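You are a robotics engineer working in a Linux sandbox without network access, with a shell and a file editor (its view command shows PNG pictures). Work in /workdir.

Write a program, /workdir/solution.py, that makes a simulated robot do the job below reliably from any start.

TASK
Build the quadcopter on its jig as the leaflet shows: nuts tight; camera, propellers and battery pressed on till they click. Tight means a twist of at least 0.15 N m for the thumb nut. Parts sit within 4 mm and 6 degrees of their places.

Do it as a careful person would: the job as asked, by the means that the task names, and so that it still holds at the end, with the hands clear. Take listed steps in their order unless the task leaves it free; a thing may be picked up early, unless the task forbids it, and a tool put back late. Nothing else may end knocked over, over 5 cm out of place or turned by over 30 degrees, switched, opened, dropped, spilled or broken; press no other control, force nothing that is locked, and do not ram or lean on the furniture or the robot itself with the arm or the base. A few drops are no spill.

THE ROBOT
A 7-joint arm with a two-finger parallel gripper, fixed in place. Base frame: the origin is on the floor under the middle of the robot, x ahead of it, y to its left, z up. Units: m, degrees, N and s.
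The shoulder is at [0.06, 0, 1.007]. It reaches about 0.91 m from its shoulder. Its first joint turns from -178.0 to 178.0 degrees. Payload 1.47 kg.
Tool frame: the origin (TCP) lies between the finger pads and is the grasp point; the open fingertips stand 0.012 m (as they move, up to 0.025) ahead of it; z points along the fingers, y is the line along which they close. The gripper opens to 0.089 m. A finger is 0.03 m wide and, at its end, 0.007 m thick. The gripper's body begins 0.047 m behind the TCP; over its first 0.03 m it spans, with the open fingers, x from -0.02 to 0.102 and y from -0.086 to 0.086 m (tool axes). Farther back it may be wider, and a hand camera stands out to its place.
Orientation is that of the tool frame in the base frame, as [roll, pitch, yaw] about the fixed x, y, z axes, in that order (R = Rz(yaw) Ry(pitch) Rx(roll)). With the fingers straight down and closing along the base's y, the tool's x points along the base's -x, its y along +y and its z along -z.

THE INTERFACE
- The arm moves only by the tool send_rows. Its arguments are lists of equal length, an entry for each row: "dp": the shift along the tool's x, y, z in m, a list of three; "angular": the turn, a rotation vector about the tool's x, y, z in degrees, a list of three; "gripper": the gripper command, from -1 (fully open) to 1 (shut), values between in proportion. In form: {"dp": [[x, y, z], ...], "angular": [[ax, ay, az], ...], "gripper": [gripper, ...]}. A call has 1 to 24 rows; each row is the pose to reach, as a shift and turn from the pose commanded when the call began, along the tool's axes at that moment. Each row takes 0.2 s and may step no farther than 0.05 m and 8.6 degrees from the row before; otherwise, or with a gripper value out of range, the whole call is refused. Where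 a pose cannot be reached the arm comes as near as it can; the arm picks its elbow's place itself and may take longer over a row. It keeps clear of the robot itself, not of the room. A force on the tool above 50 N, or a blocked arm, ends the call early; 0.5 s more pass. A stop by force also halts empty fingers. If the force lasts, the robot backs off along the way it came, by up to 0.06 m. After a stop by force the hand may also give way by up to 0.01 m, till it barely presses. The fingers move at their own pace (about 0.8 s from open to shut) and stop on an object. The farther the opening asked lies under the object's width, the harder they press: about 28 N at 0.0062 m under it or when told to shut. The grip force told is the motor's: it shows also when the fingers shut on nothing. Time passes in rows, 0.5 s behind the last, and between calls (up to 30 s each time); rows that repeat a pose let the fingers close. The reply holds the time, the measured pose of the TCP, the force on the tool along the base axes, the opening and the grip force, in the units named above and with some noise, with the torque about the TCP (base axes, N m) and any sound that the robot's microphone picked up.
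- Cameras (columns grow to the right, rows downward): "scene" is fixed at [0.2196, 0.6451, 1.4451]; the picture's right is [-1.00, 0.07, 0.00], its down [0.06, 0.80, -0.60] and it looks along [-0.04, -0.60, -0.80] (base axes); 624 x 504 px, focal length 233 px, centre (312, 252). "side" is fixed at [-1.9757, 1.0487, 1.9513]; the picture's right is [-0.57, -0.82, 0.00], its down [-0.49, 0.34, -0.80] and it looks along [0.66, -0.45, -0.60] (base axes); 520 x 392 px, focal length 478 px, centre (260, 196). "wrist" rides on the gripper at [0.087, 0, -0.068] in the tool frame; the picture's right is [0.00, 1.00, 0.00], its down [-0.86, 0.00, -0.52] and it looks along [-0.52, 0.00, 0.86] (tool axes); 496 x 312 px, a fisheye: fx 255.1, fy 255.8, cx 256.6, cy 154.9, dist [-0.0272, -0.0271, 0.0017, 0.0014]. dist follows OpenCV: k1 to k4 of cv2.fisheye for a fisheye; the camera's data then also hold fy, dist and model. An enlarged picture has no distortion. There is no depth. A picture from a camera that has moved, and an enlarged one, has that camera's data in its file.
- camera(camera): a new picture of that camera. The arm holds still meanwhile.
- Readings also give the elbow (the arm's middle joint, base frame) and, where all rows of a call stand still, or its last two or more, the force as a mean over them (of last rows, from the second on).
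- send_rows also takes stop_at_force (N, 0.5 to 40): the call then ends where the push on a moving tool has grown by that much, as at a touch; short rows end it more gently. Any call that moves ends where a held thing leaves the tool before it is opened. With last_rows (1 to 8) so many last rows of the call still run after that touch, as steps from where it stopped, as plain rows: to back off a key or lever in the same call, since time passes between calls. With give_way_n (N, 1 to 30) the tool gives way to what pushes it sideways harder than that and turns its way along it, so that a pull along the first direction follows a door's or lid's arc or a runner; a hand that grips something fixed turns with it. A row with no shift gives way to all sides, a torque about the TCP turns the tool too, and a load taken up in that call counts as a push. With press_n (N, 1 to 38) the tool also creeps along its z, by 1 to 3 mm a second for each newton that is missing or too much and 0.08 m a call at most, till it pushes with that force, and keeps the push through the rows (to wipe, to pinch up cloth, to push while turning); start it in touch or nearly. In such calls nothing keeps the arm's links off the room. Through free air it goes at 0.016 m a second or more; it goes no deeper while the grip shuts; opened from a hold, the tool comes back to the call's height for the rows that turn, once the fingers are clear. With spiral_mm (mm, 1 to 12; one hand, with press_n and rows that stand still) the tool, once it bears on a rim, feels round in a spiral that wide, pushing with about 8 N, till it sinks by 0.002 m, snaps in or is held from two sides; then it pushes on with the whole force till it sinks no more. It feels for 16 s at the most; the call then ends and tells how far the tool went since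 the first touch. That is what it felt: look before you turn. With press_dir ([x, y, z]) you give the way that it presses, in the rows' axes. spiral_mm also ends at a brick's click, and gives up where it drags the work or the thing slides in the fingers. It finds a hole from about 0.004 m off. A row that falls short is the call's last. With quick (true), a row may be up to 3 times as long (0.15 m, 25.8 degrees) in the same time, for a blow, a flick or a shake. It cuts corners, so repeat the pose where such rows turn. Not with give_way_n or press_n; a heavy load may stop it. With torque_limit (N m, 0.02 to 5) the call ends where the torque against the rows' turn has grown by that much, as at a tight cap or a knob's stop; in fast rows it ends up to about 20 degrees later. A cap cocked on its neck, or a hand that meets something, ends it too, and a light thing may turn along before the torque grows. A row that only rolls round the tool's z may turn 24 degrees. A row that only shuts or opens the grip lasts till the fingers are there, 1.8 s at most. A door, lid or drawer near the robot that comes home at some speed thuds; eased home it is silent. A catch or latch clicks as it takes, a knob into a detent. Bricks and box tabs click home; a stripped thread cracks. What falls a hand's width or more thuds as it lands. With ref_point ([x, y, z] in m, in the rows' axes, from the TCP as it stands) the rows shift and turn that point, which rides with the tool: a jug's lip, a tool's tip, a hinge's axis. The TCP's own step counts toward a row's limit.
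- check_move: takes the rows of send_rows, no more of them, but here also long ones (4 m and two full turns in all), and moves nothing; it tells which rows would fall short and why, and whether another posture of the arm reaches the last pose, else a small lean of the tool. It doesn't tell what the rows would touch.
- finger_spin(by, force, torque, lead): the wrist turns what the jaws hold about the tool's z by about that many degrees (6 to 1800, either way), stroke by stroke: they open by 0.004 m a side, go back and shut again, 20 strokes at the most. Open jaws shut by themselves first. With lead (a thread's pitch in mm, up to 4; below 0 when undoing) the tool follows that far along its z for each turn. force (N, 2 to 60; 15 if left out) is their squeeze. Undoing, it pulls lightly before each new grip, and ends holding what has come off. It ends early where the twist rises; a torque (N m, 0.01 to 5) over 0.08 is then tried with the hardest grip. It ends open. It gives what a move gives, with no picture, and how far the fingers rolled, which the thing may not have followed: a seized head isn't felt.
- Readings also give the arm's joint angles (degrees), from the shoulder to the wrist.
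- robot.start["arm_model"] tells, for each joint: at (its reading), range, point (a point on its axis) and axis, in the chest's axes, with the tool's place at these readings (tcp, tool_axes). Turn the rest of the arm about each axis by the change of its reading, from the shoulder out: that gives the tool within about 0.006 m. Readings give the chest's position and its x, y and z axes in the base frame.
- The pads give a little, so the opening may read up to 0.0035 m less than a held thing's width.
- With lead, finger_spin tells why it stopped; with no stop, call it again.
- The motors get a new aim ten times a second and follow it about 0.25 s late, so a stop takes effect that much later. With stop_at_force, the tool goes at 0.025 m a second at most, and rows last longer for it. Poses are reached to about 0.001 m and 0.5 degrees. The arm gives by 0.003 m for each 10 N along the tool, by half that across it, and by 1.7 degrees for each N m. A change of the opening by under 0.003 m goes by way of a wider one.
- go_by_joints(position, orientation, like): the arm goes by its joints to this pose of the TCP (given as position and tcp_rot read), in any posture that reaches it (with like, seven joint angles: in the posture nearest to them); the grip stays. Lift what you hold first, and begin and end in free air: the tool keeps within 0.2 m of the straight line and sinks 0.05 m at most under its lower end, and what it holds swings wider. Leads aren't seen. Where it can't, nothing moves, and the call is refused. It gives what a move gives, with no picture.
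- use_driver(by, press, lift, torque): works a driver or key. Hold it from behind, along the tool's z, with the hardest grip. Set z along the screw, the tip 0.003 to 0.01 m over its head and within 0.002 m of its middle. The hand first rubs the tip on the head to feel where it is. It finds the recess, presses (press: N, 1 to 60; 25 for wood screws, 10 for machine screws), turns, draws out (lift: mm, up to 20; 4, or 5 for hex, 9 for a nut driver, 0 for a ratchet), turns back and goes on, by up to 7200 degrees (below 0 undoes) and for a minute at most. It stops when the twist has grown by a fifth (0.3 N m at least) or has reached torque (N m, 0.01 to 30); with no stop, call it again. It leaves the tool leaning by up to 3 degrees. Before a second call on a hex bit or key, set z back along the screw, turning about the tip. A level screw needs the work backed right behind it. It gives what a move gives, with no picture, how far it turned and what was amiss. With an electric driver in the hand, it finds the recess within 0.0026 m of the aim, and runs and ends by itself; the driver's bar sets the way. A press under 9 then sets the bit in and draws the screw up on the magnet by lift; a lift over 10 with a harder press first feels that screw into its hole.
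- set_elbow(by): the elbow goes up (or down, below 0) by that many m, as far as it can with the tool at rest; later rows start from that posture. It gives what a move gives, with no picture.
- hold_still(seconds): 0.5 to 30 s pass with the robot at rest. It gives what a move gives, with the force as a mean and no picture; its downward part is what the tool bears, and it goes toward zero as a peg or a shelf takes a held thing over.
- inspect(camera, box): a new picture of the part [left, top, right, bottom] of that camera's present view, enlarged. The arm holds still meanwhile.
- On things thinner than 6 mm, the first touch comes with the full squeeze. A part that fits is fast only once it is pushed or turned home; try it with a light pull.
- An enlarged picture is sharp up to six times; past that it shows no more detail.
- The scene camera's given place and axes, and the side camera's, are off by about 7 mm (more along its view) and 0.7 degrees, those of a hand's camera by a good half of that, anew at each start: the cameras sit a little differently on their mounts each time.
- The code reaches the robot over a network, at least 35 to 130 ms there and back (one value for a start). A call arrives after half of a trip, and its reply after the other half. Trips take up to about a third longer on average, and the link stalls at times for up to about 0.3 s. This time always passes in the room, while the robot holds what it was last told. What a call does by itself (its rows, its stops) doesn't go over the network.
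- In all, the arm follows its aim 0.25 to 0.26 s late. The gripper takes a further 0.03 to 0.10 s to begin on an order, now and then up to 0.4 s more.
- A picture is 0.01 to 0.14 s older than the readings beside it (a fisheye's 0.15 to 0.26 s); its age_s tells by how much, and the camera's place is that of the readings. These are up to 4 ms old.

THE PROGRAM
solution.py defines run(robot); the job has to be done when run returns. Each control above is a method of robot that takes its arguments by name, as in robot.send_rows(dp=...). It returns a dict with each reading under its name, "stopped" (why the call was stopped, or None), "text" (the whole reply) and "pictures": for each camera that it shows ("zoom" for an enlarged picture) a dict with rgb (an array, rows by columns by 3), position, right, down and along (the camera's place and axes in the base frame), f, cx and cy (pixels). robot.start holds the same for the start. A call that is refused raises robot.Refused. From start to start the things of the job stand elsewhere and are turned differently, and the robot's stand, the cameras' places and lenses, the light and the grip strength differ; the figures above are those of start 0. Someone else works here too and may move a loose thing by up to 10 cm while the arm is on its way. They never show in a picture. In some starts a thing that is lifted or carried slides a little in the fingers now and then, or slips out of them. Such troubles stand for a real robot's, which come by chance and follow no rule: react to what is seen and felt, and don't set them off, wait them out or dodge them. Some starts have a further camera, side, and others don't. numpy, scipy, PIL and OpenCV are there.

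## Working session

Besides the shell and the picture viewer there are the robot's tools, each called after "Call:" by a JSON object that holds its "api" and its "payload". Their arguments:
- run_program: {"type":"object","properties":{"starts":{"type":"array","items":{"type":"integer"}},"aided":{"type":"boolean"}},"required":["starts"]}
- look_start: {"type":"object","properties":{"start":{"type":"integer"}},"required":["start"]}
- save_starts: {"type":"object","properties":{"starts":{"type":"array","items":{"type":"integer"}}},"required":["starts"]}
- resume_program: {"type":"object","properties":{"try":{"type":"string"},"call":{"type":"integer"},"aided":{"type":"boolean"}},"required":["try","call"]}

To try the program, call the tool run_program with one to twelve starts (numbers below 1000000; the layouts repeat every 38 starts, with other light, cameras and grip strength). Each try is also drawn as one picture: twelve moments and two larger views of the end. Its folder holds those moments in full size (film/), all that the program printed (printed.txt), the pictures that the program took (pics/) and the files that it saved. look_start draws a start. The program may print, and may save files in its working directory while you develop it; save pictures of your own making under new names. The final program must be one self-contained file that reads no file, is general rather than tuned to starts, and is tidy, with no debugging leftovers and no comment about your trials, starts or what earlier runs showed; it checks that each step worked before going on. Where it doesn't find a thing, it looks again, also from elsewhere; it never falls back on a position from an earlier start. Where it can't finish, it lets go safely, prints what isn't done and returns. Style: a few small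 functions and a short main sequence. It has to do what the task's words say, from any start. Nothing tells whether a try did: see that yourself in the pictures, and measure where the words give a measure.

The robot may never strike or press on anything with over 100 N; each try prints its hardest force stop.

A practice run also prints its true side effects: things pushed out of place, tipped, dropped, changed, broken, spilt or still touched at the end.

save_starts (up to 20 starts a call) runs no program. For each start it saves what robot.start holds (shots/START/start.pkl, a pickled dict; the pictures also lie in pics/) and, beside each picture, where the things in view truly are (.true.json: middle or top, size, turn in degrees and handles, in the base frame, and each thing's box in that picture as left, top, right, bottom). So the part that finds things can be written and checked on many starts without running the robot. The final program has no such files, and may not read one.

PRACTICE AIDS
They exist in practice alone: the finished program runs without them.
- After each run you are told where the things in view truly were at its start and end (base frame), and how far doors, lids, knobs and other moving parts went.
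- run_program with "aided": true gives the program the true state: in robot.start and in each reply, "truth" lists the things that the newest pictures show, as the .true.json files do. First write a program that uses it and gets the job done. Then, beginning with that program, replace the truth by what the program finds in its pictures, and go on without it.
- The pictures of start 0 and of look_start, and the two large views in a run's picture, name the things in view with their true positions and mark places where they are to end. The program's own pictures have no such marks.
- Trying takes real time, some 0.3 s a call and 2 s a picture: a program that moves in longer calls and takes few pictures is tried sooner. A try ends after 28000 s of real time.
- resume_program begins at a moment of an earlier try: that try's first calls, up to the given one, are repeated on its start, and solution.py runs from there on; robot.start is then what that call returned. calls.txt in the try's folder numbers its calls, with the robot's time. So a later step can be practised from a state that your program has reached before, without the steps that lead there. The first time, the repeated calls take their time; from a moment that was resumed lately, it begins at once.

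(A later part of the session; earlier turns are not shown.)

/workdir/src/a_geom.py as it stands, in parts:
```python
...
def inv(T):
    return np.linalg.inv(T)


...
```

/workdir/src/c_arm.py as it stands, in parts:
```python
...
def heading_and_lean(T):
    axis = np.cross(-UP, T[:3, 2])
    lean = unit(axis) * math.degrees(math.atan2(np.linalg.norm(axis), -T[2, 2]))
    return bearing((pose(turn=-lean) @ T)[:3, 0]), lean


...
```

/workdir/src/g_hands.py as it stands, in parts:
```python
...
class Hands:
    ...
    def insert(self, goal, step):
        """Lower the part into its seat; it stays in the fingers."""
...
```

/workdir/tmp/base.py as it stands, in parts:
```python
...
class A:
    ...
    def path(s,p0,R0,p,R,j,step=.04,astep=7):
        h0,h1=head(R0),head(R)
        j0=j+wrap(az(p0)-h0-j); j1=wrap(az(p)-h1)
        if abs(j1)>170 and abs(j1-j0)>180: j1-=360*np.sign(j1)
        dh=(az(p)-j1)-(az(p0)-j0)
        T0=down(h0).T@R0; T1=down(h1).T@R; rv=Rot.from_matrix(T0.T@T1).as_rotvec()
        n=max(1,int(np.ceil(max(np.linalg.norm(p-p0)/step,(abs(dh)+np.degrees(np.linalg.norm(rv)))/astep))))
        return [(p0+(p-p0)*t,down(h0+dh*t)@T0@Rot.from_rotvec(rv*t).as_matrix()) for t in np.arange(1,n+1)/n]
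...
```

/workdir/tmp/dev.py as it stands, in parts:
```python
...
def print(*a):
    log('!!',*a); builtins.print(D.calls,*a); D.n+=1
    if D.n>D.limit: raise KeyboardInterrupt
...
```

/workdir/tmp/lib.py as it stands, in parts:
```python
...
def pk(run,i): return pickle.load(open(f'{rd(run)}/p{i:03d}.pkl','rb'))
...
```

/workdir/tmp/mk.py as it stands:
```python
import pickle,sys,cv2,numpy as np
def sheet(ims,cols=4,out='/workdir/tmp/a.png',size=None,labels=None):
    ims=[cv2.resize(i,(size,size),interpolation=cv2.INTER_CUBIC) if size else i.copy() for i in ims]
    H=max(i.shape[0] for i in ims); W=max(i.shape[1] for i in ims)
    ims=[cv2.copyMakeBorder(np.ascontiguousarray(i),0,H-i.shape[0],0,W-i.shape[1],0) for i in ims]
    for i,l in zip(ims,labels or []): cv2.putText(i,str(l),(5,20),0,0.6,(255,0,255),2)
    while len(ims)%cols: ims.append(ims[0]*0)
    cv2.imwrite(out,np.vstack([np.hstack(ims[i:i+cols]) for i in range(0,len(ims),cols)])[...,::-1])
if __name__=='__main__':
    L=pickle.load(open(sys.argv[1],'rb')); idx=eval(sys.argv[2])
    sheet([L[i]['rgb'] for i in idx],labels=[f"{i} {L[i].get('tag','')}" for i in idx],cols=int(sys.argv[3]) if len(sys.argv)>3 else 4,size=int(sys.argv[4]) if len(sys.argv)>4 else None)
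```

View /workdir/tmp/a.png

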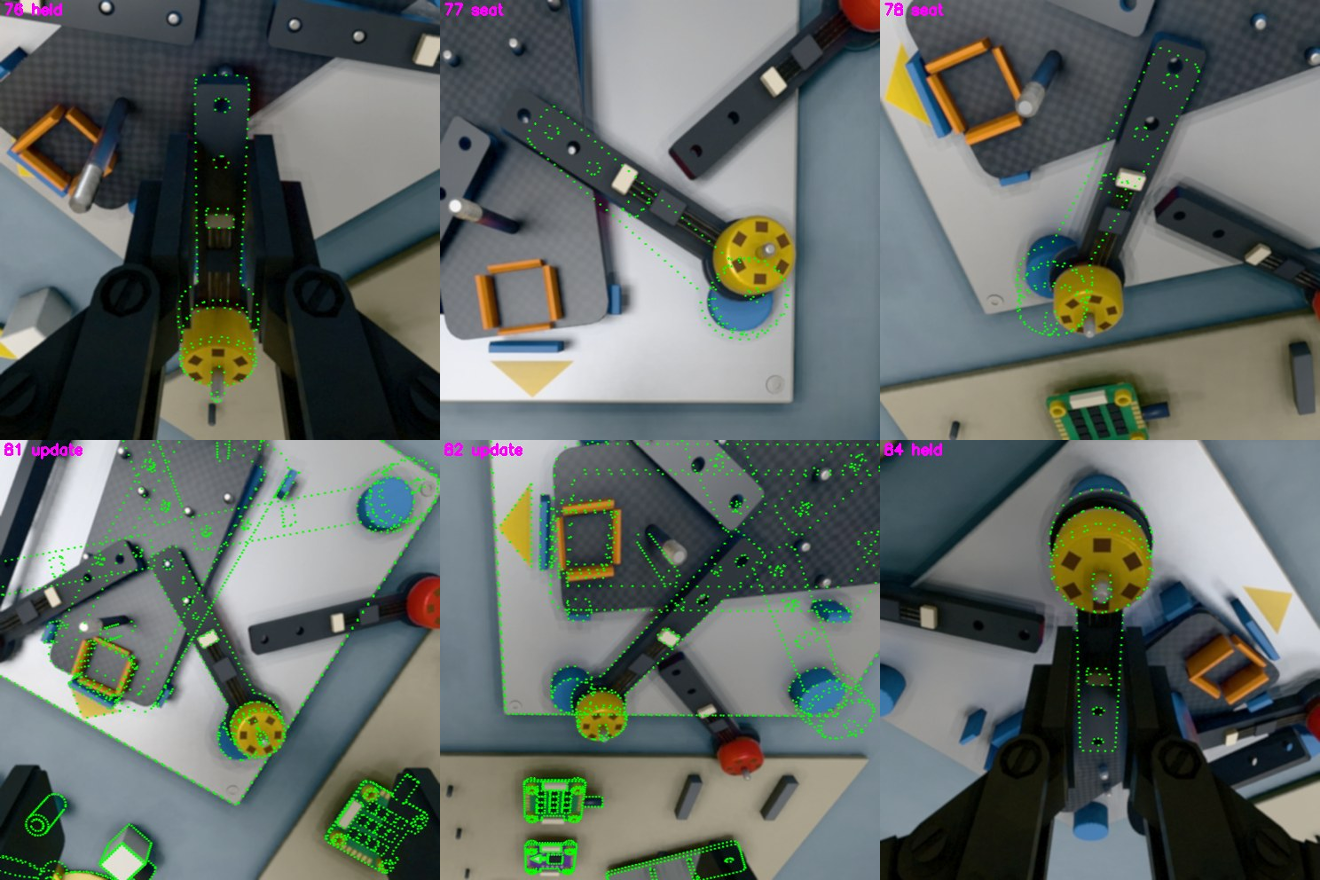

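```bash
cd /workdir; awk '$1>=271 && $1<=278' runs/017_start5/out.txt | cut -c1-200; cat > tmp/t1.py <<'E'
import sys,pickle; sys.path.insert(0,'/workdir/tmp')
from lib import *
for n in (76,77,78):
    p=pk('017_start5',n); J=p['things'][0][1]; T=inv(J)@p['tool']; print(n,T[:3,3],heading_and_lean(T))
E
python tmp/t1.py; tmp/lg 017_start5 | awk '$1>=250 && $1<=256'; ls runs/017_start5/film
```

```text
 271  473.0   . send_rows 1 {'stop_at_force': 7} z787.3 F [-1.6, -2.0, 10.8] M [0.0, 0.0, 0.04] o14.1 g28  
 271  473.0    left 1.1
 271  473.0 inserted [-0.44 -1.42 -0.12] [-0.  -0.2 -0.8]
 272  474.6   . send_rows 2 {} z787.7 F [-0.7, 0.3, -0.6] M [-0.01, 0.0, 0.04] o22.4 g0  
 273  476.0   . send_rows 4 {} z796.3 F [-0.2, 0.2, 0.0] M [-0.01, 0.04, 0.02] o22.4 g0  
 274  476.9   . send_rows 2 {} z814.0 F [-0.2, 0.7, -0.2] M [-0.01, 0.01, 0.0] o22.4 g0  
 275  480.0   . send_rows 12 {} z857.2 F [-0.4, -0.6, 0.1] M [0.03, 0.0, 0.0] o88.8 g0  
 277  483.8   . send_rows 15 {} z870.3 F [-0.5, 0.0, 0.2] M [-0.01, 0.0, 0.0] o88.8 g0  
 278  483.8 check False 0.21 0.22 [-0.79 -0.27  0.  ] [ 0.  -0.  -0.7] 78 TRUE d[4.2 7.2 5.4] t7
76 [31.28 32.1  52.21] (np.float64(-130.15409875369994), array([-4.61,  4.02,  0.  ]))
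77 [120.47  44.55 109.09] (np.float64(179.72410137854203), array([ 0.58, 28.01, -0.  ]))
78 [ 40.35  40.17 122.2 ] (np.float64(-105.35597155692149), array([ 3.7 , -1.21,  0.  ]))
 250  425.0 check True 0.77 0.77 [0.34 0.17 0.31] [ 0.  -0.   0.7] 72 TRUE d[0.2 0.2 0.4] t0
 250  425.0 BUILT red motor arm [ 0.34  0.17 -0.  ] [ 0.  -0.   0.7] TRUE d[0.2 0.2 0.4] t0
 250  425.0 ==== STEP 4 yellow motor arm real 526 cpu 48 mem 522
 254  432.4 find yellow motor arm fit0.87 at[ -73. -319.   14.] t14 TRUE d[-0.3 -0.1 -0.1] t14 [73, 74]
 254  432.4 pick yellow motor arm w14 m1.02 drop0.0 pitch-6 roll-0 tip[-60.2   0.    1.3] to [66. 76. 13.]
 256  438.2 confirm True 75 [-0.08 -0.14 -0.38] [-0.5  0.2 -0.1]
00_0s.png
01_32s.png
02_57s.png
03_118s.png
04_175s.png
05_218s.png
06_302s.png
07_373s.png
08_539s.png
09_757s.png
10_840s.png
11_939s.png
```

```bash
cd /workdir; n=$(grep -n 'STEP 12' runs/017_start10/out.txt | cut -d: -f1); tail -n +$n runs/017_start10/out.txt | sed -e "s/send_rows//; s/'stop_at_force'/saf/" | awk '/inserted/{c++} c==1' | head -62 | cut -c1-200; for s in 0 4 6 8 9 10 11; do echo "== $s"; tmp/lg 017_start$s 300 | awk '/STEP 12/{p=1} /STEP 14/{p=0} p' | grep -E 'height|twist again|inserted|!!|free fit' | sed -E 's/^ *[0-9]+ +[0-9.]+ //; s/height ([-0-9.]+) sank [-0-9.]+ \[.*\] ([-0-9.]+)/h\1@\2/' | tr '\n' ' ' | cut -c1-900; echo; done
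```

```text
 511  869.4 inserted [ 0.06 -0.43  4.86] [-0.  0. -0.]
 512  870.3   .  2 {} z831.9 F [1.2, 1.2, 1.8] M [-0.01, -0.01, 0.02] o23.6 g28  
 513  873.7   .  14 {'torque_limit': 0.1} z830.9 F [-0.6, -0.7, 3.1] M [-0.02, 0.06, 0.04] o23.6 g28  
 513  873.7 height 3.8 sank 1.00 [-0.7  -0.92] 125.0
 514  874.9   .  2 {} z830.0 F [-0.6, -0.5, -0.2] M [0.02, -0.02, -0.01] o33.5 g0  
 515  878.0   .  12 {} z830.4 F [-0.7, 0.4, 0.7] M [-0.02, 0.03, -0.05] o33.5 g0  
 516  879.1   .  2 {} z827.2 F [1.2, 0.0, -0.6] M [0.02, 0.0, -0.01] o33.5 g0  
 517  880.3   .  2 {} z827.3 F [-1.8, -0.5, 0.6] M [0.01, 0.01, -0.01] o23.0 g7  
 518  881.3   .  2 {} z827.3 F [0.8, -2.5, 1.5] M [-0.05, 0.0, 0.04] o23.0 g7  
 519  884.5   .  13 {'torque_limit': 0.1} z826.3 F [0.1, -0.8, 0.0] M [-0.02, 0.02, 0.04] o23.0 g7  
 519  884.5 height -0.8 sank 1.00 [0.3  0.18] 128.2
 520  885.7   .  2 {} z826.3 F [0.0, 1.0, -0.3] M [-0.01, 0.04, 0.0] o34.2 g0  
 521  888.8   .  13 {} z826.3 F [-1.2, 0.7, -0.3] M [0.01, -0.05, 0.02] o34.2 g0  
 522  889.8   .  2 {} z828.6 F [-1.0, 0.4, 0.2] M [0.01, 0.02, 0.02] o34.2 g0  
 523  891.5   .  2 {} z828.5 F [1.5, -1.7, 0.0] M [-0.08, -0.06, 0.0] o23.5 g7  
 524  892.5   .  2 {} z828.5 F [-0.2, -1.2, 2.5] M [-0.02, -0.01, 0.02] o23.5 g8  
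 525  895.7   .  13 {'torque_limit': 0.1} z827.2 F [-2.1, -1.9, 1.4] M [-0.04, 0.04, 0.03] o23.1 g7  
 525  895.7 height 0.1 sank 1.30 [ 0.1  -0.02] 128.0
 526  896.9   .  2 {} z827.2 F [-0.1, -0.1, 0.1] M [-0.01, -0.04, -0.02] o34.0 g0  
 527  900.2   .  13 {} z827.5 F [0.1, 0.9, -0.3] M [-0.04, 0.04, 0.02] o34.0 g0  
 528  901.2   .  2 {} z828.1 F [0.7, -0.2, 1.2] M [-0.03, -0.01, -0.01] o34.0 g0  
 529  902.9   .  2 {} z828.1 F [1.1, -0.9, 0.7] M [-0.02, -0.04, -0.01] o23.5 g8  
 530  903.8   .  2 {} z828.0 F [0.1, -1.2, 1.6] M [-0.03, 0.01, 0.02] o23.5 g8  
 531  907.0   .  13 {'torque_limit': 0.1} z827.1 F [0.6, 0.3, 0.1] M [0.04, 0.0, -0.01] o23.1 g7  
 531  907.0 height -0.0 sank 0.90 [-0.2  -0.32] 128.3
 532  908.2   .  2 {} z827.0 F [-0.7, -0.5, 0.7] M [-0.01, 0.0, 0.04] o33.9 g0  
 533  911.5   .  13 {} z826.9 F [0.6, 0.4, -1.3] M [0.0, 0.02, -0.01] o33.9 g0  
 534  912.5   .  2 {} z828.1 F [0.4, 0.0, 0.4] M [0.02, -0.01, 0.02] o33.9 g0  
 535  913.7   .  2 {} z828.1 F [0.3, 0.0, -0.5] M [0.0, 0.01, 0.02] o23.5 g9  
 536  914.7   .  2 {} z828.1 F [0.2, -1.9, 1.7] M [0.01, 0.02, -0.02] o23.5 g10  
 537  917.9   .  13 {'torque_limit': 0.1} z827.3 F [-2.4, -2.4, -0.1] M [-0.03, 0.02, 0.02] o23.5 g8  
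 537  917.9 height 0.2 sank 0.80 [-0.2  -0.32] 128.5
 538  919.1   .  2 {} z826.4 F [0.1, -0.5, 0.2] M [-0.03, 0.01, 0.02] o33.9 g0  
 539  922.3   .  13 {} z826.9 F [0.1, 0.5, 0.6] M [-0.02, -0.05, -0.03] o33.9 g0  
 540  923.3   .  2 {} z827.5 F [-0.1, 0.0, -0.2] M [-0.03, -0.01, -0.03] o33.9 g0  
 541  925.0   .  2 {} z827.4 F [-0.5, -0.2, 1.0] M [0.01, 0.02, 0.03] o23.8 g9  
 542  925.9   .  2 {} z827.4 F [-0.8, -0.5, 1.5] M [0.03, -0.02, 0.0] o23.8 g8  
 543  929.3   .  13 {'torque_limit': 0.1} z827.0 F [3.5, 1.5, -0.4] M [0.05, -0.09, 0.01] o23.0 g7  
 543  929.3 height -0.1 sank 0.40 [-0.5   0.18] 128.7
 544  930.5   .  2 {} z826.1 F [0.0, -0.3, -0.3] M [0.02, 0.01, -0.02] o33.7 g0  
 545  933.7   .  13 {} z826.4 F [0.4, -0.3, 0.1] M [-0.03, 0.02, -0.02] o33.7 g0  
 546  934.6   .  2 {} z827.8 F [0.0, 0.7, -0.2] M [-0.02, 0.04, -0.01] o33.7 g0  
 547  935.8   .  2 {} z827.7 F [-0.2, 0.0, 0.3] M [0.01, 0.03, 0.0] o24.3 g9  
 548  936.8   .  2 {} z827.6 F [-0.6, -0.4, 1.7] M [-0.03, 0.03, -0.02] o24.3 g9  
 549  940.0   .  13 {'torque_limit': 0.1} z826.6 F [-0.2, 0.0, 0.6] M [-0.02, 0.07, -0.03] o23.3 g8  
 549  940.0 height -0.5 sank 1.00 [-0.2  -0.12] 128.5
 550  941.2   .  2 {} z826.6 F [-0.7, 0.8, -0.6] M [0.01, -0.03, -0.02] o34.2 g0  
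 551  944.4   .  13 {} z826.7 F [0.2, -0.4, -0.6] M [0.02, 0.05, 0.02] o34.2 g0  
 552  945.4   .  2 {} z827.9 F [0.0, 0.0, -0.5] M [0.0, 0.01, 0.0] o34.2 g0  
 553  946.6   .  2 {} z827.9 F [-0.3, 0.8, -0.3] M [-0.04, -0.01, -0.02] o23.6 g8  
 554  947.6   .  2 {} z827.9 F [-0.8, -0.9, 2.6] M [-0.02, 0.05, -0.04] o23.6 g8  
 555  951.5   .  13 {'torque_limit': 0.1} z827.3 F [0.1, -0.7, -0.2] M [-0.03, -0.03, 0.08] o23.2 g7  
 555  951.5 height 0.2 sank 0.60 [ 0.2  -0.42] 128.1
 556  952.7   .  2 {} z827.2 F [0.2, 1.4, 0.5] M [0.02, -0.03, 0.02] o33.9 g0  
 557  955.9   .  13 {} z827.8 F [0.9, 0.5, 0.1] M [0.03, -0.02, -0.04] o33.9 g0  
 558  956.9   .  2 {} z827.6 F [0.1, 0.5, 0.5] M [0.02, 0.0, -0.05] o33.9 g0  
 559  958.1   .  2 {} z827.7 F [0.5, 0.3, 0.0] M [-0.01, -0.04, -0.02] o23.4 g9  
 560  959.1   .  2 {} z827.6 F [-0.3, -0.2, 2.1] M [-0.02, 0.03, 0.01] o23.4 g10  
 561  961.8   .  13 {'torque_limit': 0.1} z827.2 F [-0.4, 0.4, 0.4] M [-0.07, -0.01, -0.05] o23.3 g8 STOP row 7: the torque grew by the amount asked; the commanded pose is now the measured one 
 561  961.8 height 0.1 sank 0.40 [-0.3  -0.22] -23.8
 562  963.0   .  2 {} z827.2 F [0.1, -0.7, 0.0] M [-0.01, -0.02, -0.01] o33.9 g0  
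 563  963.8   .  1 {} z827.2 F [0.7, 0.5, -0.8] M [0.02, 0.0, 0.02] o33.9 g0  
== 0
inserted [0.23 0.51 4.49] [ 0.1 -0.   0.1] h3.5@125.5 h0.3@129.1 h0.1@129.8 h-0.4@130.3 h-0.3@130.5 h0.5@130.0 h-0.1@129.7 h0.2@130.2 h-0.4@-11.6 twist again 0.16 52.5 h-0.0@-74.4 twist again 0.2 -30.4 twist again 0.17 -25.3 twist again 0.21 -22.7 twist again 0.22 -20.0 twist again 0.22 -17.3 twist again 0.22 -14.4 twist again 0.21 -11.9 twist again 0.24 -9.1 free fit [ 0.52  0.12 -0.13] [ 1.2 -2.   3. ] inserted [-0.3  -0.39  4.94] [-0.1 -0.  -0.1] h4.5@-127.9 h-0.0@-10.3 h1.5@-127.9 h0.4@-121.1 h0.2@-126.7 h-0.2@-27.5 h0.8@-119.0 h1.2@-128.6 h-0.5@-138.7 h1.0@-140.8 h0.7@121.3 h0.2@2.5 twist again 0.1 18.3 twist again 0.17 29.1 twist again 0.15 31.3 twist again 0.13 36.5 twist again 0.13 63.0 twist again 0.17 65.9 h0.7@-123.1 twist again 0.12 -120.6 twist again 0.12 -87.7 twist again 0.16 -63.9 twist again 0.17 -61.4 h-0.3@-114.7 twist again 0.13 -112.1 twist again 0.15 -109.2 twist ag

== 4
inserted [ 0.08 -0.36  4.81] [ 0.4 -0.2  0. ] h3.5@140.8 h-0.2@125.1 h-0.2@124.8 h-0.3@125.2 h-0.4@125.3 h-0.4@125.4 h-0.5@126.3 h-0.3@125.7 h-0.6@126.8 h-0.5@-103.2 h-0.6@124.3 h-1.1@127.4 h-0.9@-35.4 h-0.4@126.3 !! the nut does not get tight inserted [ 0.   -0.02  5.05] [0.  0.1 0.3] h4.2@137.6 h-0.5@125.1 h0.1@125.3 h-0.2@125.8 h-0.3@125.9 h-0.4@125.6 h-0.6@126.0 h0.5@125.6 h-0.8@98.7 h-0.4@126.2 h-0.2@126.8 h-0.8@-86.9 

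== 6
inserted [0.21 0.04 4.69] [-0.1 -0.2  0.4] h3.2@130.5 h-0.5@129.4 h0.3@129.5 h-0.5@128.6 h-0.0@128.5 h-0.7@129.8 h-0.3@128.7 h0.6@130.0 h-0.3@114.5 h-0.8@-87.4 h-0.9@-99.4 twist again 0.15 -91.5 twist again 0.26 -36.6 free fit [ 0.87 -0.07 -1.03] [-0.7  0.6  3.4] inserted [0.55 0.71 6.47] [-0.2 -0.1 -0.3] h6.3@143.6 h0.3@141.4 h-0.0@141.8 h-1.1@142.4 h-0.4@3.6 h0.3@-117.5 h-0.0@-125.1 h-0.8@-136.8 h0.4@141.2 h-0.4@-124.5 h0.5@-141.2 h0.2@-115.8 h0.1@-123.8 h-0.7@-103.6 !! the nut does not get tight inserted [0.31 0.98 6.1 ] [ 0.2 -0.1 -0.1] h5.4@142.1 h-0.3@140.9 h0.9@-6.2 

== 8
inserted [-0.09  0.48  4.4 ] [-0.1  0.   0.3] h3.5@132.2 h-0.9@130.7 h-0.1@131.9 h0.0@131.9 h0.2@132.0 h-0.8@131.7 h-0.5@132.0 h-0.4@131.8 h-0.7@22.8 h-0.6@131.2 h0.0@132.2 h-0.6@131.9 h-0.7@131.5 h0.4@132.4 !! the nut does not get tight inserted [0.13 0.71 4.3 ] [-0.1 -0.2 -0. ] h3.4@136.2 h-0.3@134.5 h-1.0@134.6 h0.1@134.2 h-0.2@135.6 h-0.5@136.0 h-0.5@135.7 h0.1@135.3 h0.3@134.3 h-0.1@-9.8 h0.0@134.5 

== 9
inserted [0.37 0.16 4.26] [ 0.2  0.  -0.1] h3.0@128.4 h-0.9@127.9 h0.2@127.8 h0.0@127.7 h-0.8@128.3 h-0.2@127.9 h-0.6@128.4 h-0.2@128.4 h-0.1@128.3 h-0.7@-6.6 h-0.2@-15.7 h-1.1@-40.3 twist again 0.18 3.4 twist again 0.18 6.2 h0.3@127.8 h-0.4@128.3 !! the nut does not get tight inserted [-0.41  0.73  4.43] [0.2 0.3 0. ] h3.6@128.6 h-1.0@128.8 h0.3@128.9 h-0.6@128.4 h0.4@128.9 h-0.7@128.6 h-1.1@128.7 h0.2@128.9 h-0.3@128.7 h0.2@129.0 h-0.4@-52.9 

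== 10
inserted [ 0.06 -0.43  4.86] [-0.  0. -0.] h3.8@125.0 h-0.8@128.2 h0.1@128.0 h-0.0@128.3 h0.2@128.5 h-0.1@128.7 h-0.5@128.5 h0.2@128.1 h0.1@-23.8 h0.3@128.5 h-0.7@128.5 h0.5@128.7 h-0.1@128.4 h0.2@97.1 twist again 0.19 81.1 twist again 0.15 101.1 twist again 0.23 106.5 free fit [-0.18 -0.1   0.2 ] [1.9 0.4 2.2] inserted [ 0.29 -0.13  4.86] [ 0.2  0.  -0.2] h4.2@121.9 h0.3@123.6 h0.1@-13.4 h0.3@-23.6 h0.2@-67.3 h-0.0@122.4 h-0.2@123.4 h-0.1@-79.7 twist again 0.12 -59.5 twist again 0.08 -38.1 twist again 0.12 -35.4 twist again 0.16 -26.6 twist again 0.11 -23.7 twist again 0.12 -18.4 h0.3@-137.3 twist again 0.13 -134.9 twist again 0.12 -105.8 twist again 0.16 -75.4 twist again 0.15 -70.1 h-0.0@-99.5 twist again 0.16 -72.0 twist again 0.11 -69.5 twist again 0.17 -66.7 twist again 0.17 -44.4 twist again 0.16 -41.6 h-0.0@-120.5 twist again 0.22 -95.5 twist again 0.15 -92.6 twist again 0.13 -67

== 11
inserted [-0.21 -0.06  4.56] [ 0.2  0.1 -0.3] h3.8@128.8 h-0.3@129.2 h-0.9@129.2 h0.8@129.3 h-0.6@128.8 h-0.1@128.9 h-0.7@129.2 h0.6@128.5 h-0.4@-12.4 h-0.1@128.7 h0.1@129.7 h-0.5@128.3 h0.6@-117.7 twist again 0.17 -67.3 twist again 0.19 -59.3 twist again 0.19 -56.6 twist again 0.19 -48.5 h-0.7@-102.9 twist again 0.16 -97.6 twist again 0.17 -94.9 twist again 0.15 -64.1 twist again 0.2 -52.9 twist again 0.21 -50.2 twist again 0.23 -47.3 free fit [-0.06 -0.14 -0.94] [-0.2  0.5  0.3] inserted [0.36 0.12 5.49] [-0.1  0.1  0.1] h5.5@142.7 h-0.2@14.1 h-0.3@15.1 h0.3@141.2 h0.4@-84.9 h-0.2@140.9 h-0.4@140.2 h0.1@-106.2 h-1.0@-10.7 h-0.6@78.5 h-0.5@-120.1 h-1.0@-79.2 h-0.3@-57.0 h-0.5@-98.1 !! the nut does not get tight 
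```

```bash
cd /workdir; sed -n '/^def likeness/,$p' src/d_vision.py; sed -n 112,128p src/b_parts.py; cat tmp/ed.py; cat build.py
```

```text
def likeness(shape, poses, view, planes, count=96):
    """For each pose, how well the shape's colour borders agree with the picture, from 0 to 1."""
    eyes = np.einsum("nji,nj->ni", poses[:, :3, :3], view.eye - poses[:, :3, 3])
    ways = shape.pairs_from(eyes)
    y, x = view.cells(view.project(shape.pairs[ways, :, :count].reshape(len(poses), -1, 3), poses))
    cell = (y * view.size[0] + x).reshape(len(poses), 2, count)
    fit = planes.ravel()[cell + shape.pair_colours[ways, None, :count] * planes[0].size] / np.float32(255)
    value = planes.ravel()[cell].astype(np.float32)
    contrast = np.minimum(np.abs(value[:, 0] - value[:, 1]) * 4 / (value[:, 0] + 30), 1)
    return np.mean(fit[:, 0] * (0.25 + 0.75 * np.maximum(1 - fit[:, 1], 0.8 * contrast)), 1)


def jiggled(poses, middle, eye, size, free):
    """Poses shaken about the shape's middle, most of all along the line of sight."""
    count, centres = len(poses), carry(poses, middle)
    size = size * RANDOM.uniform(0.2, 1.3, (count, 1))
    shift = RANDOM.normal(size=(count, 3)) * size * [1, 1, 0]
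    shift += unit(centres - eye) * RANDOM.normal(size=(count, 1)) * size * free[0]
    turn = RANDOM.normal(size=(count, 3)) * size * free[1:]
    return pose(centres + shift, turn) @ shifted(poses, -centres)


def climb(score, T, middle, eye, size, free, rounds=9):
    """The best pose near T by a shrinking random search, and its score."""
    poses = T[None]
    for k in range(rounds):
        trial = jiggled(poses[RANDOM.integers(len(poses), size=160)], middle, eye, size * 0.8 ** k, free)
        poses = np.concatenate([poses, trial])
        scores = score(poses)
        order = np.argsort(-scores)[:8]
        poses = poses[order]
    return poses[0], scores[order[0]]


def find_edges(shape, T, view, reach, others):
    """Where the picture's edges lie beside the shape's: points, image normals, offsets in pixels and weights."""
    k, out, inside, outside = shape.outline(carry(inv(T), view.eye))
    points = carry(T, shape.points[k])
    seen = view.shows(points)
    for solids, frame in others:
        to = carry(inv(frame), points) - carry(inv(frame), view.eye)
        seen &= first_hit(solids, carry(inv(frame), view.eye), unit(to))[0] > np.linalg.norm(to, axis=1) - 1.5
    k, out, inside, outside, points = k[seen], out[seen], inside[seen], outside[seen], points[seen]
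    if not len(k):
        return points, np.zeros((0, 2)), np.zeros(0), np.zeros(0)
    pixels = view.project(points)
    normals = unit(view.project(shape.points[k] + 0.1 * shape.along[k], T) - pixels)[:, ::-1] * [1, -1]
    normals *= np.sign(np.sum(normals * (view.project(shape.points[k] + 0.1 * out, T) - pixels), 1))[:, None]
    steps = np.arange(-reach - 4, reach + 5)
    line = (pixels[:, None] + steps[:, None] * normals[:, None]).astype(np.float32)
    rgb = cv2.remap(view.rgb.astype(np.float32), line, None, cv2.INTER_LINEAR, borderMode=cv2.BORDER_REPLICATE)
    slope = np.linalg.norm(rgb[:, 4:-2] - rgb[:, 2:-4], axis=2)
    before, here, after = slope[:, :-2], slope[:, 1:-1], slope[:, 2:]
    fit = view.planes[(inside[:, None], *view.cells(line))] / 255
    inner, outer = (fit[:, :-8] + fit[:, 1:-7] + fit[:, 2:-6]) / 3, (fit[:, 8:] + fit[:, 7:-1]) / 2
    strength = here / (rgb[:, 4:-4].mean(2) + 30) * (here >= before) * (here > after)
    merit = np.sqrt(ramp(strength, 0.03, 0.5)) * (0.1 + 0.9 * inner) * (1 - 0.5 * outer * (inside != outside)[:, None])
    best = np.arange(len(k)), np.argmax(merit * np.exp(-(steps[4:-4] / (reach + 1)) ** 2), 1)
    a, b, c = before[best], here[best], after[best]
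    offsets = steps[4:-4][best[1]] + np.clip(0.5 * (a - c) / np.minimum(a - 2 * b + c, -1e-6), -1, 1)
    return points, normals, offsets, merit[best] * np.where(inside == outside, 0.5, 1)


def refine(shape, T, views, spread, others=(), prior=None, pivot=None, reaches=(10, 7, 5, 3, 2, 2), mount=1e-4):
    """Fit the pose to the edges in the views, and tell what share of the edges was found.

    It may stray from the prior by about spread (shifts and turns, in the pivot's axes). With a mount of some
    millimetres, the camera's place on the hand is fitted too and the views are moved with it."""
    prior = T if prior is None else prior
    pivot = at(*carry(T, shape.middle)) if pivot is None else pivot
    nudges = pose(np.eye(6)[:, :3] * 1e-3, np.eye(6)[:, 3:] * 1e-3)
    firmness = np.diag(1 / np.array([*spread, *[mount] * 3, *[mount / 5] * 3]) ** 2)
    for reach in reaches:
        rows = []
        for view in views:
            points, normals, offset, merit = find_edges(shape, T, view, reach, [*others, *view.in_front])
            moves = np.concatenate([pivot @ nudges @ inv(pivot), view.T @ inv(nudges) @ inv(view.T)])
            slopes = np.sum((view.project(points, moves) - view.project(points)) * normals, 2).T * 1e3
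            error = 0.4 + 0.08 * view.f / np.linalg.norm(pivot[:3, 3] - view.eye)
            rows.append((slopes, offset, merit, merit * 60 / max(len(merit), 100) / error ** 2))
        J, offset, merit, weight = (np.concatenate(column) for column in zip(*rows))
        drift = inv(pivot) @ T @ inv(prior) @ pivot
        drift, step = np.concatenate([drift[:3, 3], turn_of(drift), np.zeros(6)]), np.zeros(12)
        for _ in range(6):
            trust = weight / (1 + ((offset - J @ step) / (0.35 * reach)) ** 2) ** 2
            step = np.linalg.solve(J.T @ (J * trust[:, None]) + firmness + np.eye(12) * 0.02,
                                   J.T @ (trust * offset) - firmness @ drift)
        T = pivot @ pose(step[:3], step[3:6]) @ inv(pivot) @ T
        for view in views if mount > 0.1 else ():
            view.T[:] = view.T @ pose(step[6:9], step[9:])
    found = (np.abs(offset - J @ step) < 1.8) * np.minimum(merit * 5, 1)
    return T, found.sum() / max(len(found), 20)


def guesses(kind, view, pixels, ground, count):
    """Random resting poses that put a point of the kind's key colour on one of the pixels."""
    solids = [s for s in kind.shape.solids if s.colour == kind.key]
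    ends = np.vstack([s.corners[RANDOM.integers(len(s.corners), size=(40, 2))] for s in solids])
    ends = ends[RANDOM.integers(len(ends), size=count)]
    marks = ends[:, 0] + (ends[:, 1] - ends[:, 0]) * RANDOM.random((count, 1))
    rests = np.array([shifted(R, -UP * carry(R, kind.shape.corners)[:, 2].min()) for R in kind.rests])
    loose = RANDOM.random((count, 1)) ** 2 * kind.loose
    poses = (pose(turn=RANDOM.normal(size=(count, 3)) * loose * [18, 18, 0])
             @ pose(turn=np.outer(RANDOM.uniform(0, 360, count), UP)) @ rests[RANDOM.integers(len(rests), size=count)])
    marks = carry(poses, marks[:, None])[:, 0]
    rays, spots = view.rays(pixels[RANDOM.integers(len(pixels), size=count)]), view.eye[None]
    for _ in range(2):
        height = ground(spots) + np.maximum(marks[:, 2], 0) + 12 * loose[:, 0]
        spots = view.eye + rays * ((height - view.eye[2]) / np.minimum(rays[:, 2], -0.1))[:, None]
    return shifted(poses, spots - marks)


def distinct(kind, poses, scores, count):
    """The best poses that differ from each other, with their scores."""
    order = np.argsort(-scores)[:12 * count]
    poses, scores = poses[order], scores[order]
    marks = carry(poses[:, None] @ kind.twins[::max(len(kind.twins) // 6, 1)], np.array([kind.shape.low, kind.shape.high]))
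    chosen, free = [], np.ones(len(poses), bool)
    while free.any() and len(chosen) < count:
        chosen.append(np.argmax(free))
        free &= np.linalg.norm(marks - marks[chosen[-1], 0], axis=3).max(2).min(1) > 0.3 * kind.shape.radius
    return poses[chosen], scores[chosen]


def best_guesses(kind, view, planes, pixels, ground, count):
    """A few different poses that fit these pixels best, with their scores."""
    def score(poses, samples):
        return np.concatenate([likeness(kind.shape, poses[k:k + 2000], view, planes, samples)
                               for k in range(0, len(poses), 2000)]) - kind.unrest(poses)

    poses = guesses(kind, view, pixels, ground, count)
    poses = poses[np.argsort(-score(poses, 16))[:count // 8]]
    poses, scores = distinct(kind, poses, score(poses, 48), 48)
    free = (1, 2, 2, 2) if kind.loose else (4, 0, 0, 0.6)
    for size in (4, 3, 2.5, 2, 1.5):
        trials = np.concatenate([poses, jiggled(np.tile(poses, (24, 1, 1)), kind.shape.middle, view.eye, size, free)])
        scores = score(trials, 48).reshape(25, -1)
        poses = trials[np.argmax(scores, 0) * len(poses) + np.arange(len(poses))]
    return list(zip(*distinct(kind, poses, score(poses, 96), 4)[::-1]))


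def key_pixels(kind, planes, most=1e9):
    """The pixels in patches of the kind's key colour; large patches are thinned out to this many."""
    mask = cv2.morphologyEx((planes[COLOURS.index(kind.key)] > 140).astype(np.uint8), cv2.MORPH_OPEN, np.ones((2, 2)))
    _, labels, stats, _ = cv2.connectedComponentsWithStats(mask)
    return np.argwhere(mask * RANDOM.random(mask.shape) > np.maximum(1 - most / stats[labels, 4], 0))[:, ::-1]
    *[wall("orange", 68 + 10.2 * s, 0, 90 - 90 * s, 18, 1.7, 3, 7.8, 0.8) for s in SIGNS]], "orange",
    [*[Faces((x, 0, 1.5), ACROSS, 58, 40, 3, -abs(x - 11) / 100) for x in (11, -8, 32)],
     Faces((44, 0, 31), ALL_ROUND, 5, 2, 34, -0.5), Faces((-44, 0, 31), ALL_ROUND, 5, 2, 34, -0.8)])
CLAMP = Kind("clamp plate", [
    block("grey", 0, 0, 108, 44, 0, 3, r=5.2), *[hole(44 * s, 0, 5.6, 3) for s in SIGNS],
    *[disc("steel", 15.25 * a, 15.25 * b, 3, 3, 21.8, bevel=1) for a, b in CORNERS]], "grey",
    [*[Faces((x, 0, 1.5), ACROSS, 44, 40, 3, -abs(x) / 100) for x in (0, -18, 18, -34, 34)],
     *[Faces((15.25 * s, 0, 12), ACROSS, 33.5, 2, 16, -0.6) for s in SIGNS],
     *[Faces((0, 15.25 * s, 12), ALONG, 33.5, 2, 16, -0.6) for s in SIGNS]], turns=2)
TOP = Kind("top plate", [
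    block("black", 0, 0, 116, 42, 0, 3, r=7.2), *[hole(44 * s, 0, 5.7, 3) for s in SIGNS],
    *[wall("orange", 0, 15.35 * s, 90 * s, 36, 3.1, 3, 9, 1.2) for s in SIGNS],
    *[wall("orange", 27.35 * s, 0, 90 - 90 * s, 20, 3.1, 3, 6.5, 1) for s in SIGNS]], "orange",
    [Faces((0, 0, 1.5), ACROSS, 42, 40, 3), Faces((0, 0, 6), ACROSS, 37, 36, 6, -0.3)], turns=2)
SPEED_BOARD = board("speed controller", "green", [
    disc("navy", 0, 0, 7, 0, 13.7).moved(pose((-19.8, 0, 4.8), (0, -90, 0))),
    *[block("black", 9 * a, 6 * b, 5.7, 4.5, 4.8, 5.7) for a in (-1, 0, 1) for b in (-1.5, -0.5, 0.5, 1.5)]])
def sub(p,a,b):
    p='/workdir/src/'+p+'.py' if '/' not in p else p
    s=open(p).read(); assert s.count(a)==1,(p,s.count(a),a); open(p,'w').write(s.replace(a,b))
def func(p,name,new):
    """replace a def (top-level or method) by new text"""
    import ast
    p='/workdir/src/'+p+'.py'; s=open(p).read(); L=s.split('\n')
    n=[n for n in ast.walk(ast.parse(s)) if isinstance(n,(ast.FunctionDef,ast.ClassDef)) and n.name==name]; assert len(n)==1,(name,len(n)); n=n[0]
    a=min([n.lineno]+[d.lineno for d in n.decorator_list])-1
    L[a:n.end_lineno]=new.strip('\n').split('\n') if new.strip() else []
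    open(p,'w').write('\n'.join(L))
"""build.py [final | dev [STATE.pkl] [extra.py]]"""
import sys,glob,base64,zlib
src=''.join(open(f).read() for f in sorted(glob.glob('/workdir/src/*.py')))
if sys.argv[1:2]!=['final']:
    state=[a for a in sys.argv[1:] if a.endswith('.pkl')]
    src+='\nSTATE=%r\n'%(base64.b64encode(zlib.compress(open(state[0],'rb').read())) if state else None)+open('/workdir/tmp/dev.py').read()
    for a in sys.argv[1:]:
        if a.endswith('.py'): src+='\n'+open(a).read()
if sys.argv[1:2]!=['final']: src="import os\nos.environ['OPENBLAS_NUM_THREADS']=os.environ['OMP_NUM_THREADS']='1'\n"+src+'\ncv2.setNumThreads(1)\n'
compile(src,'solution.py','exec'); open('/workdir/solution.py','w').write(src); print(len(src.splitlines()),'lines')
```

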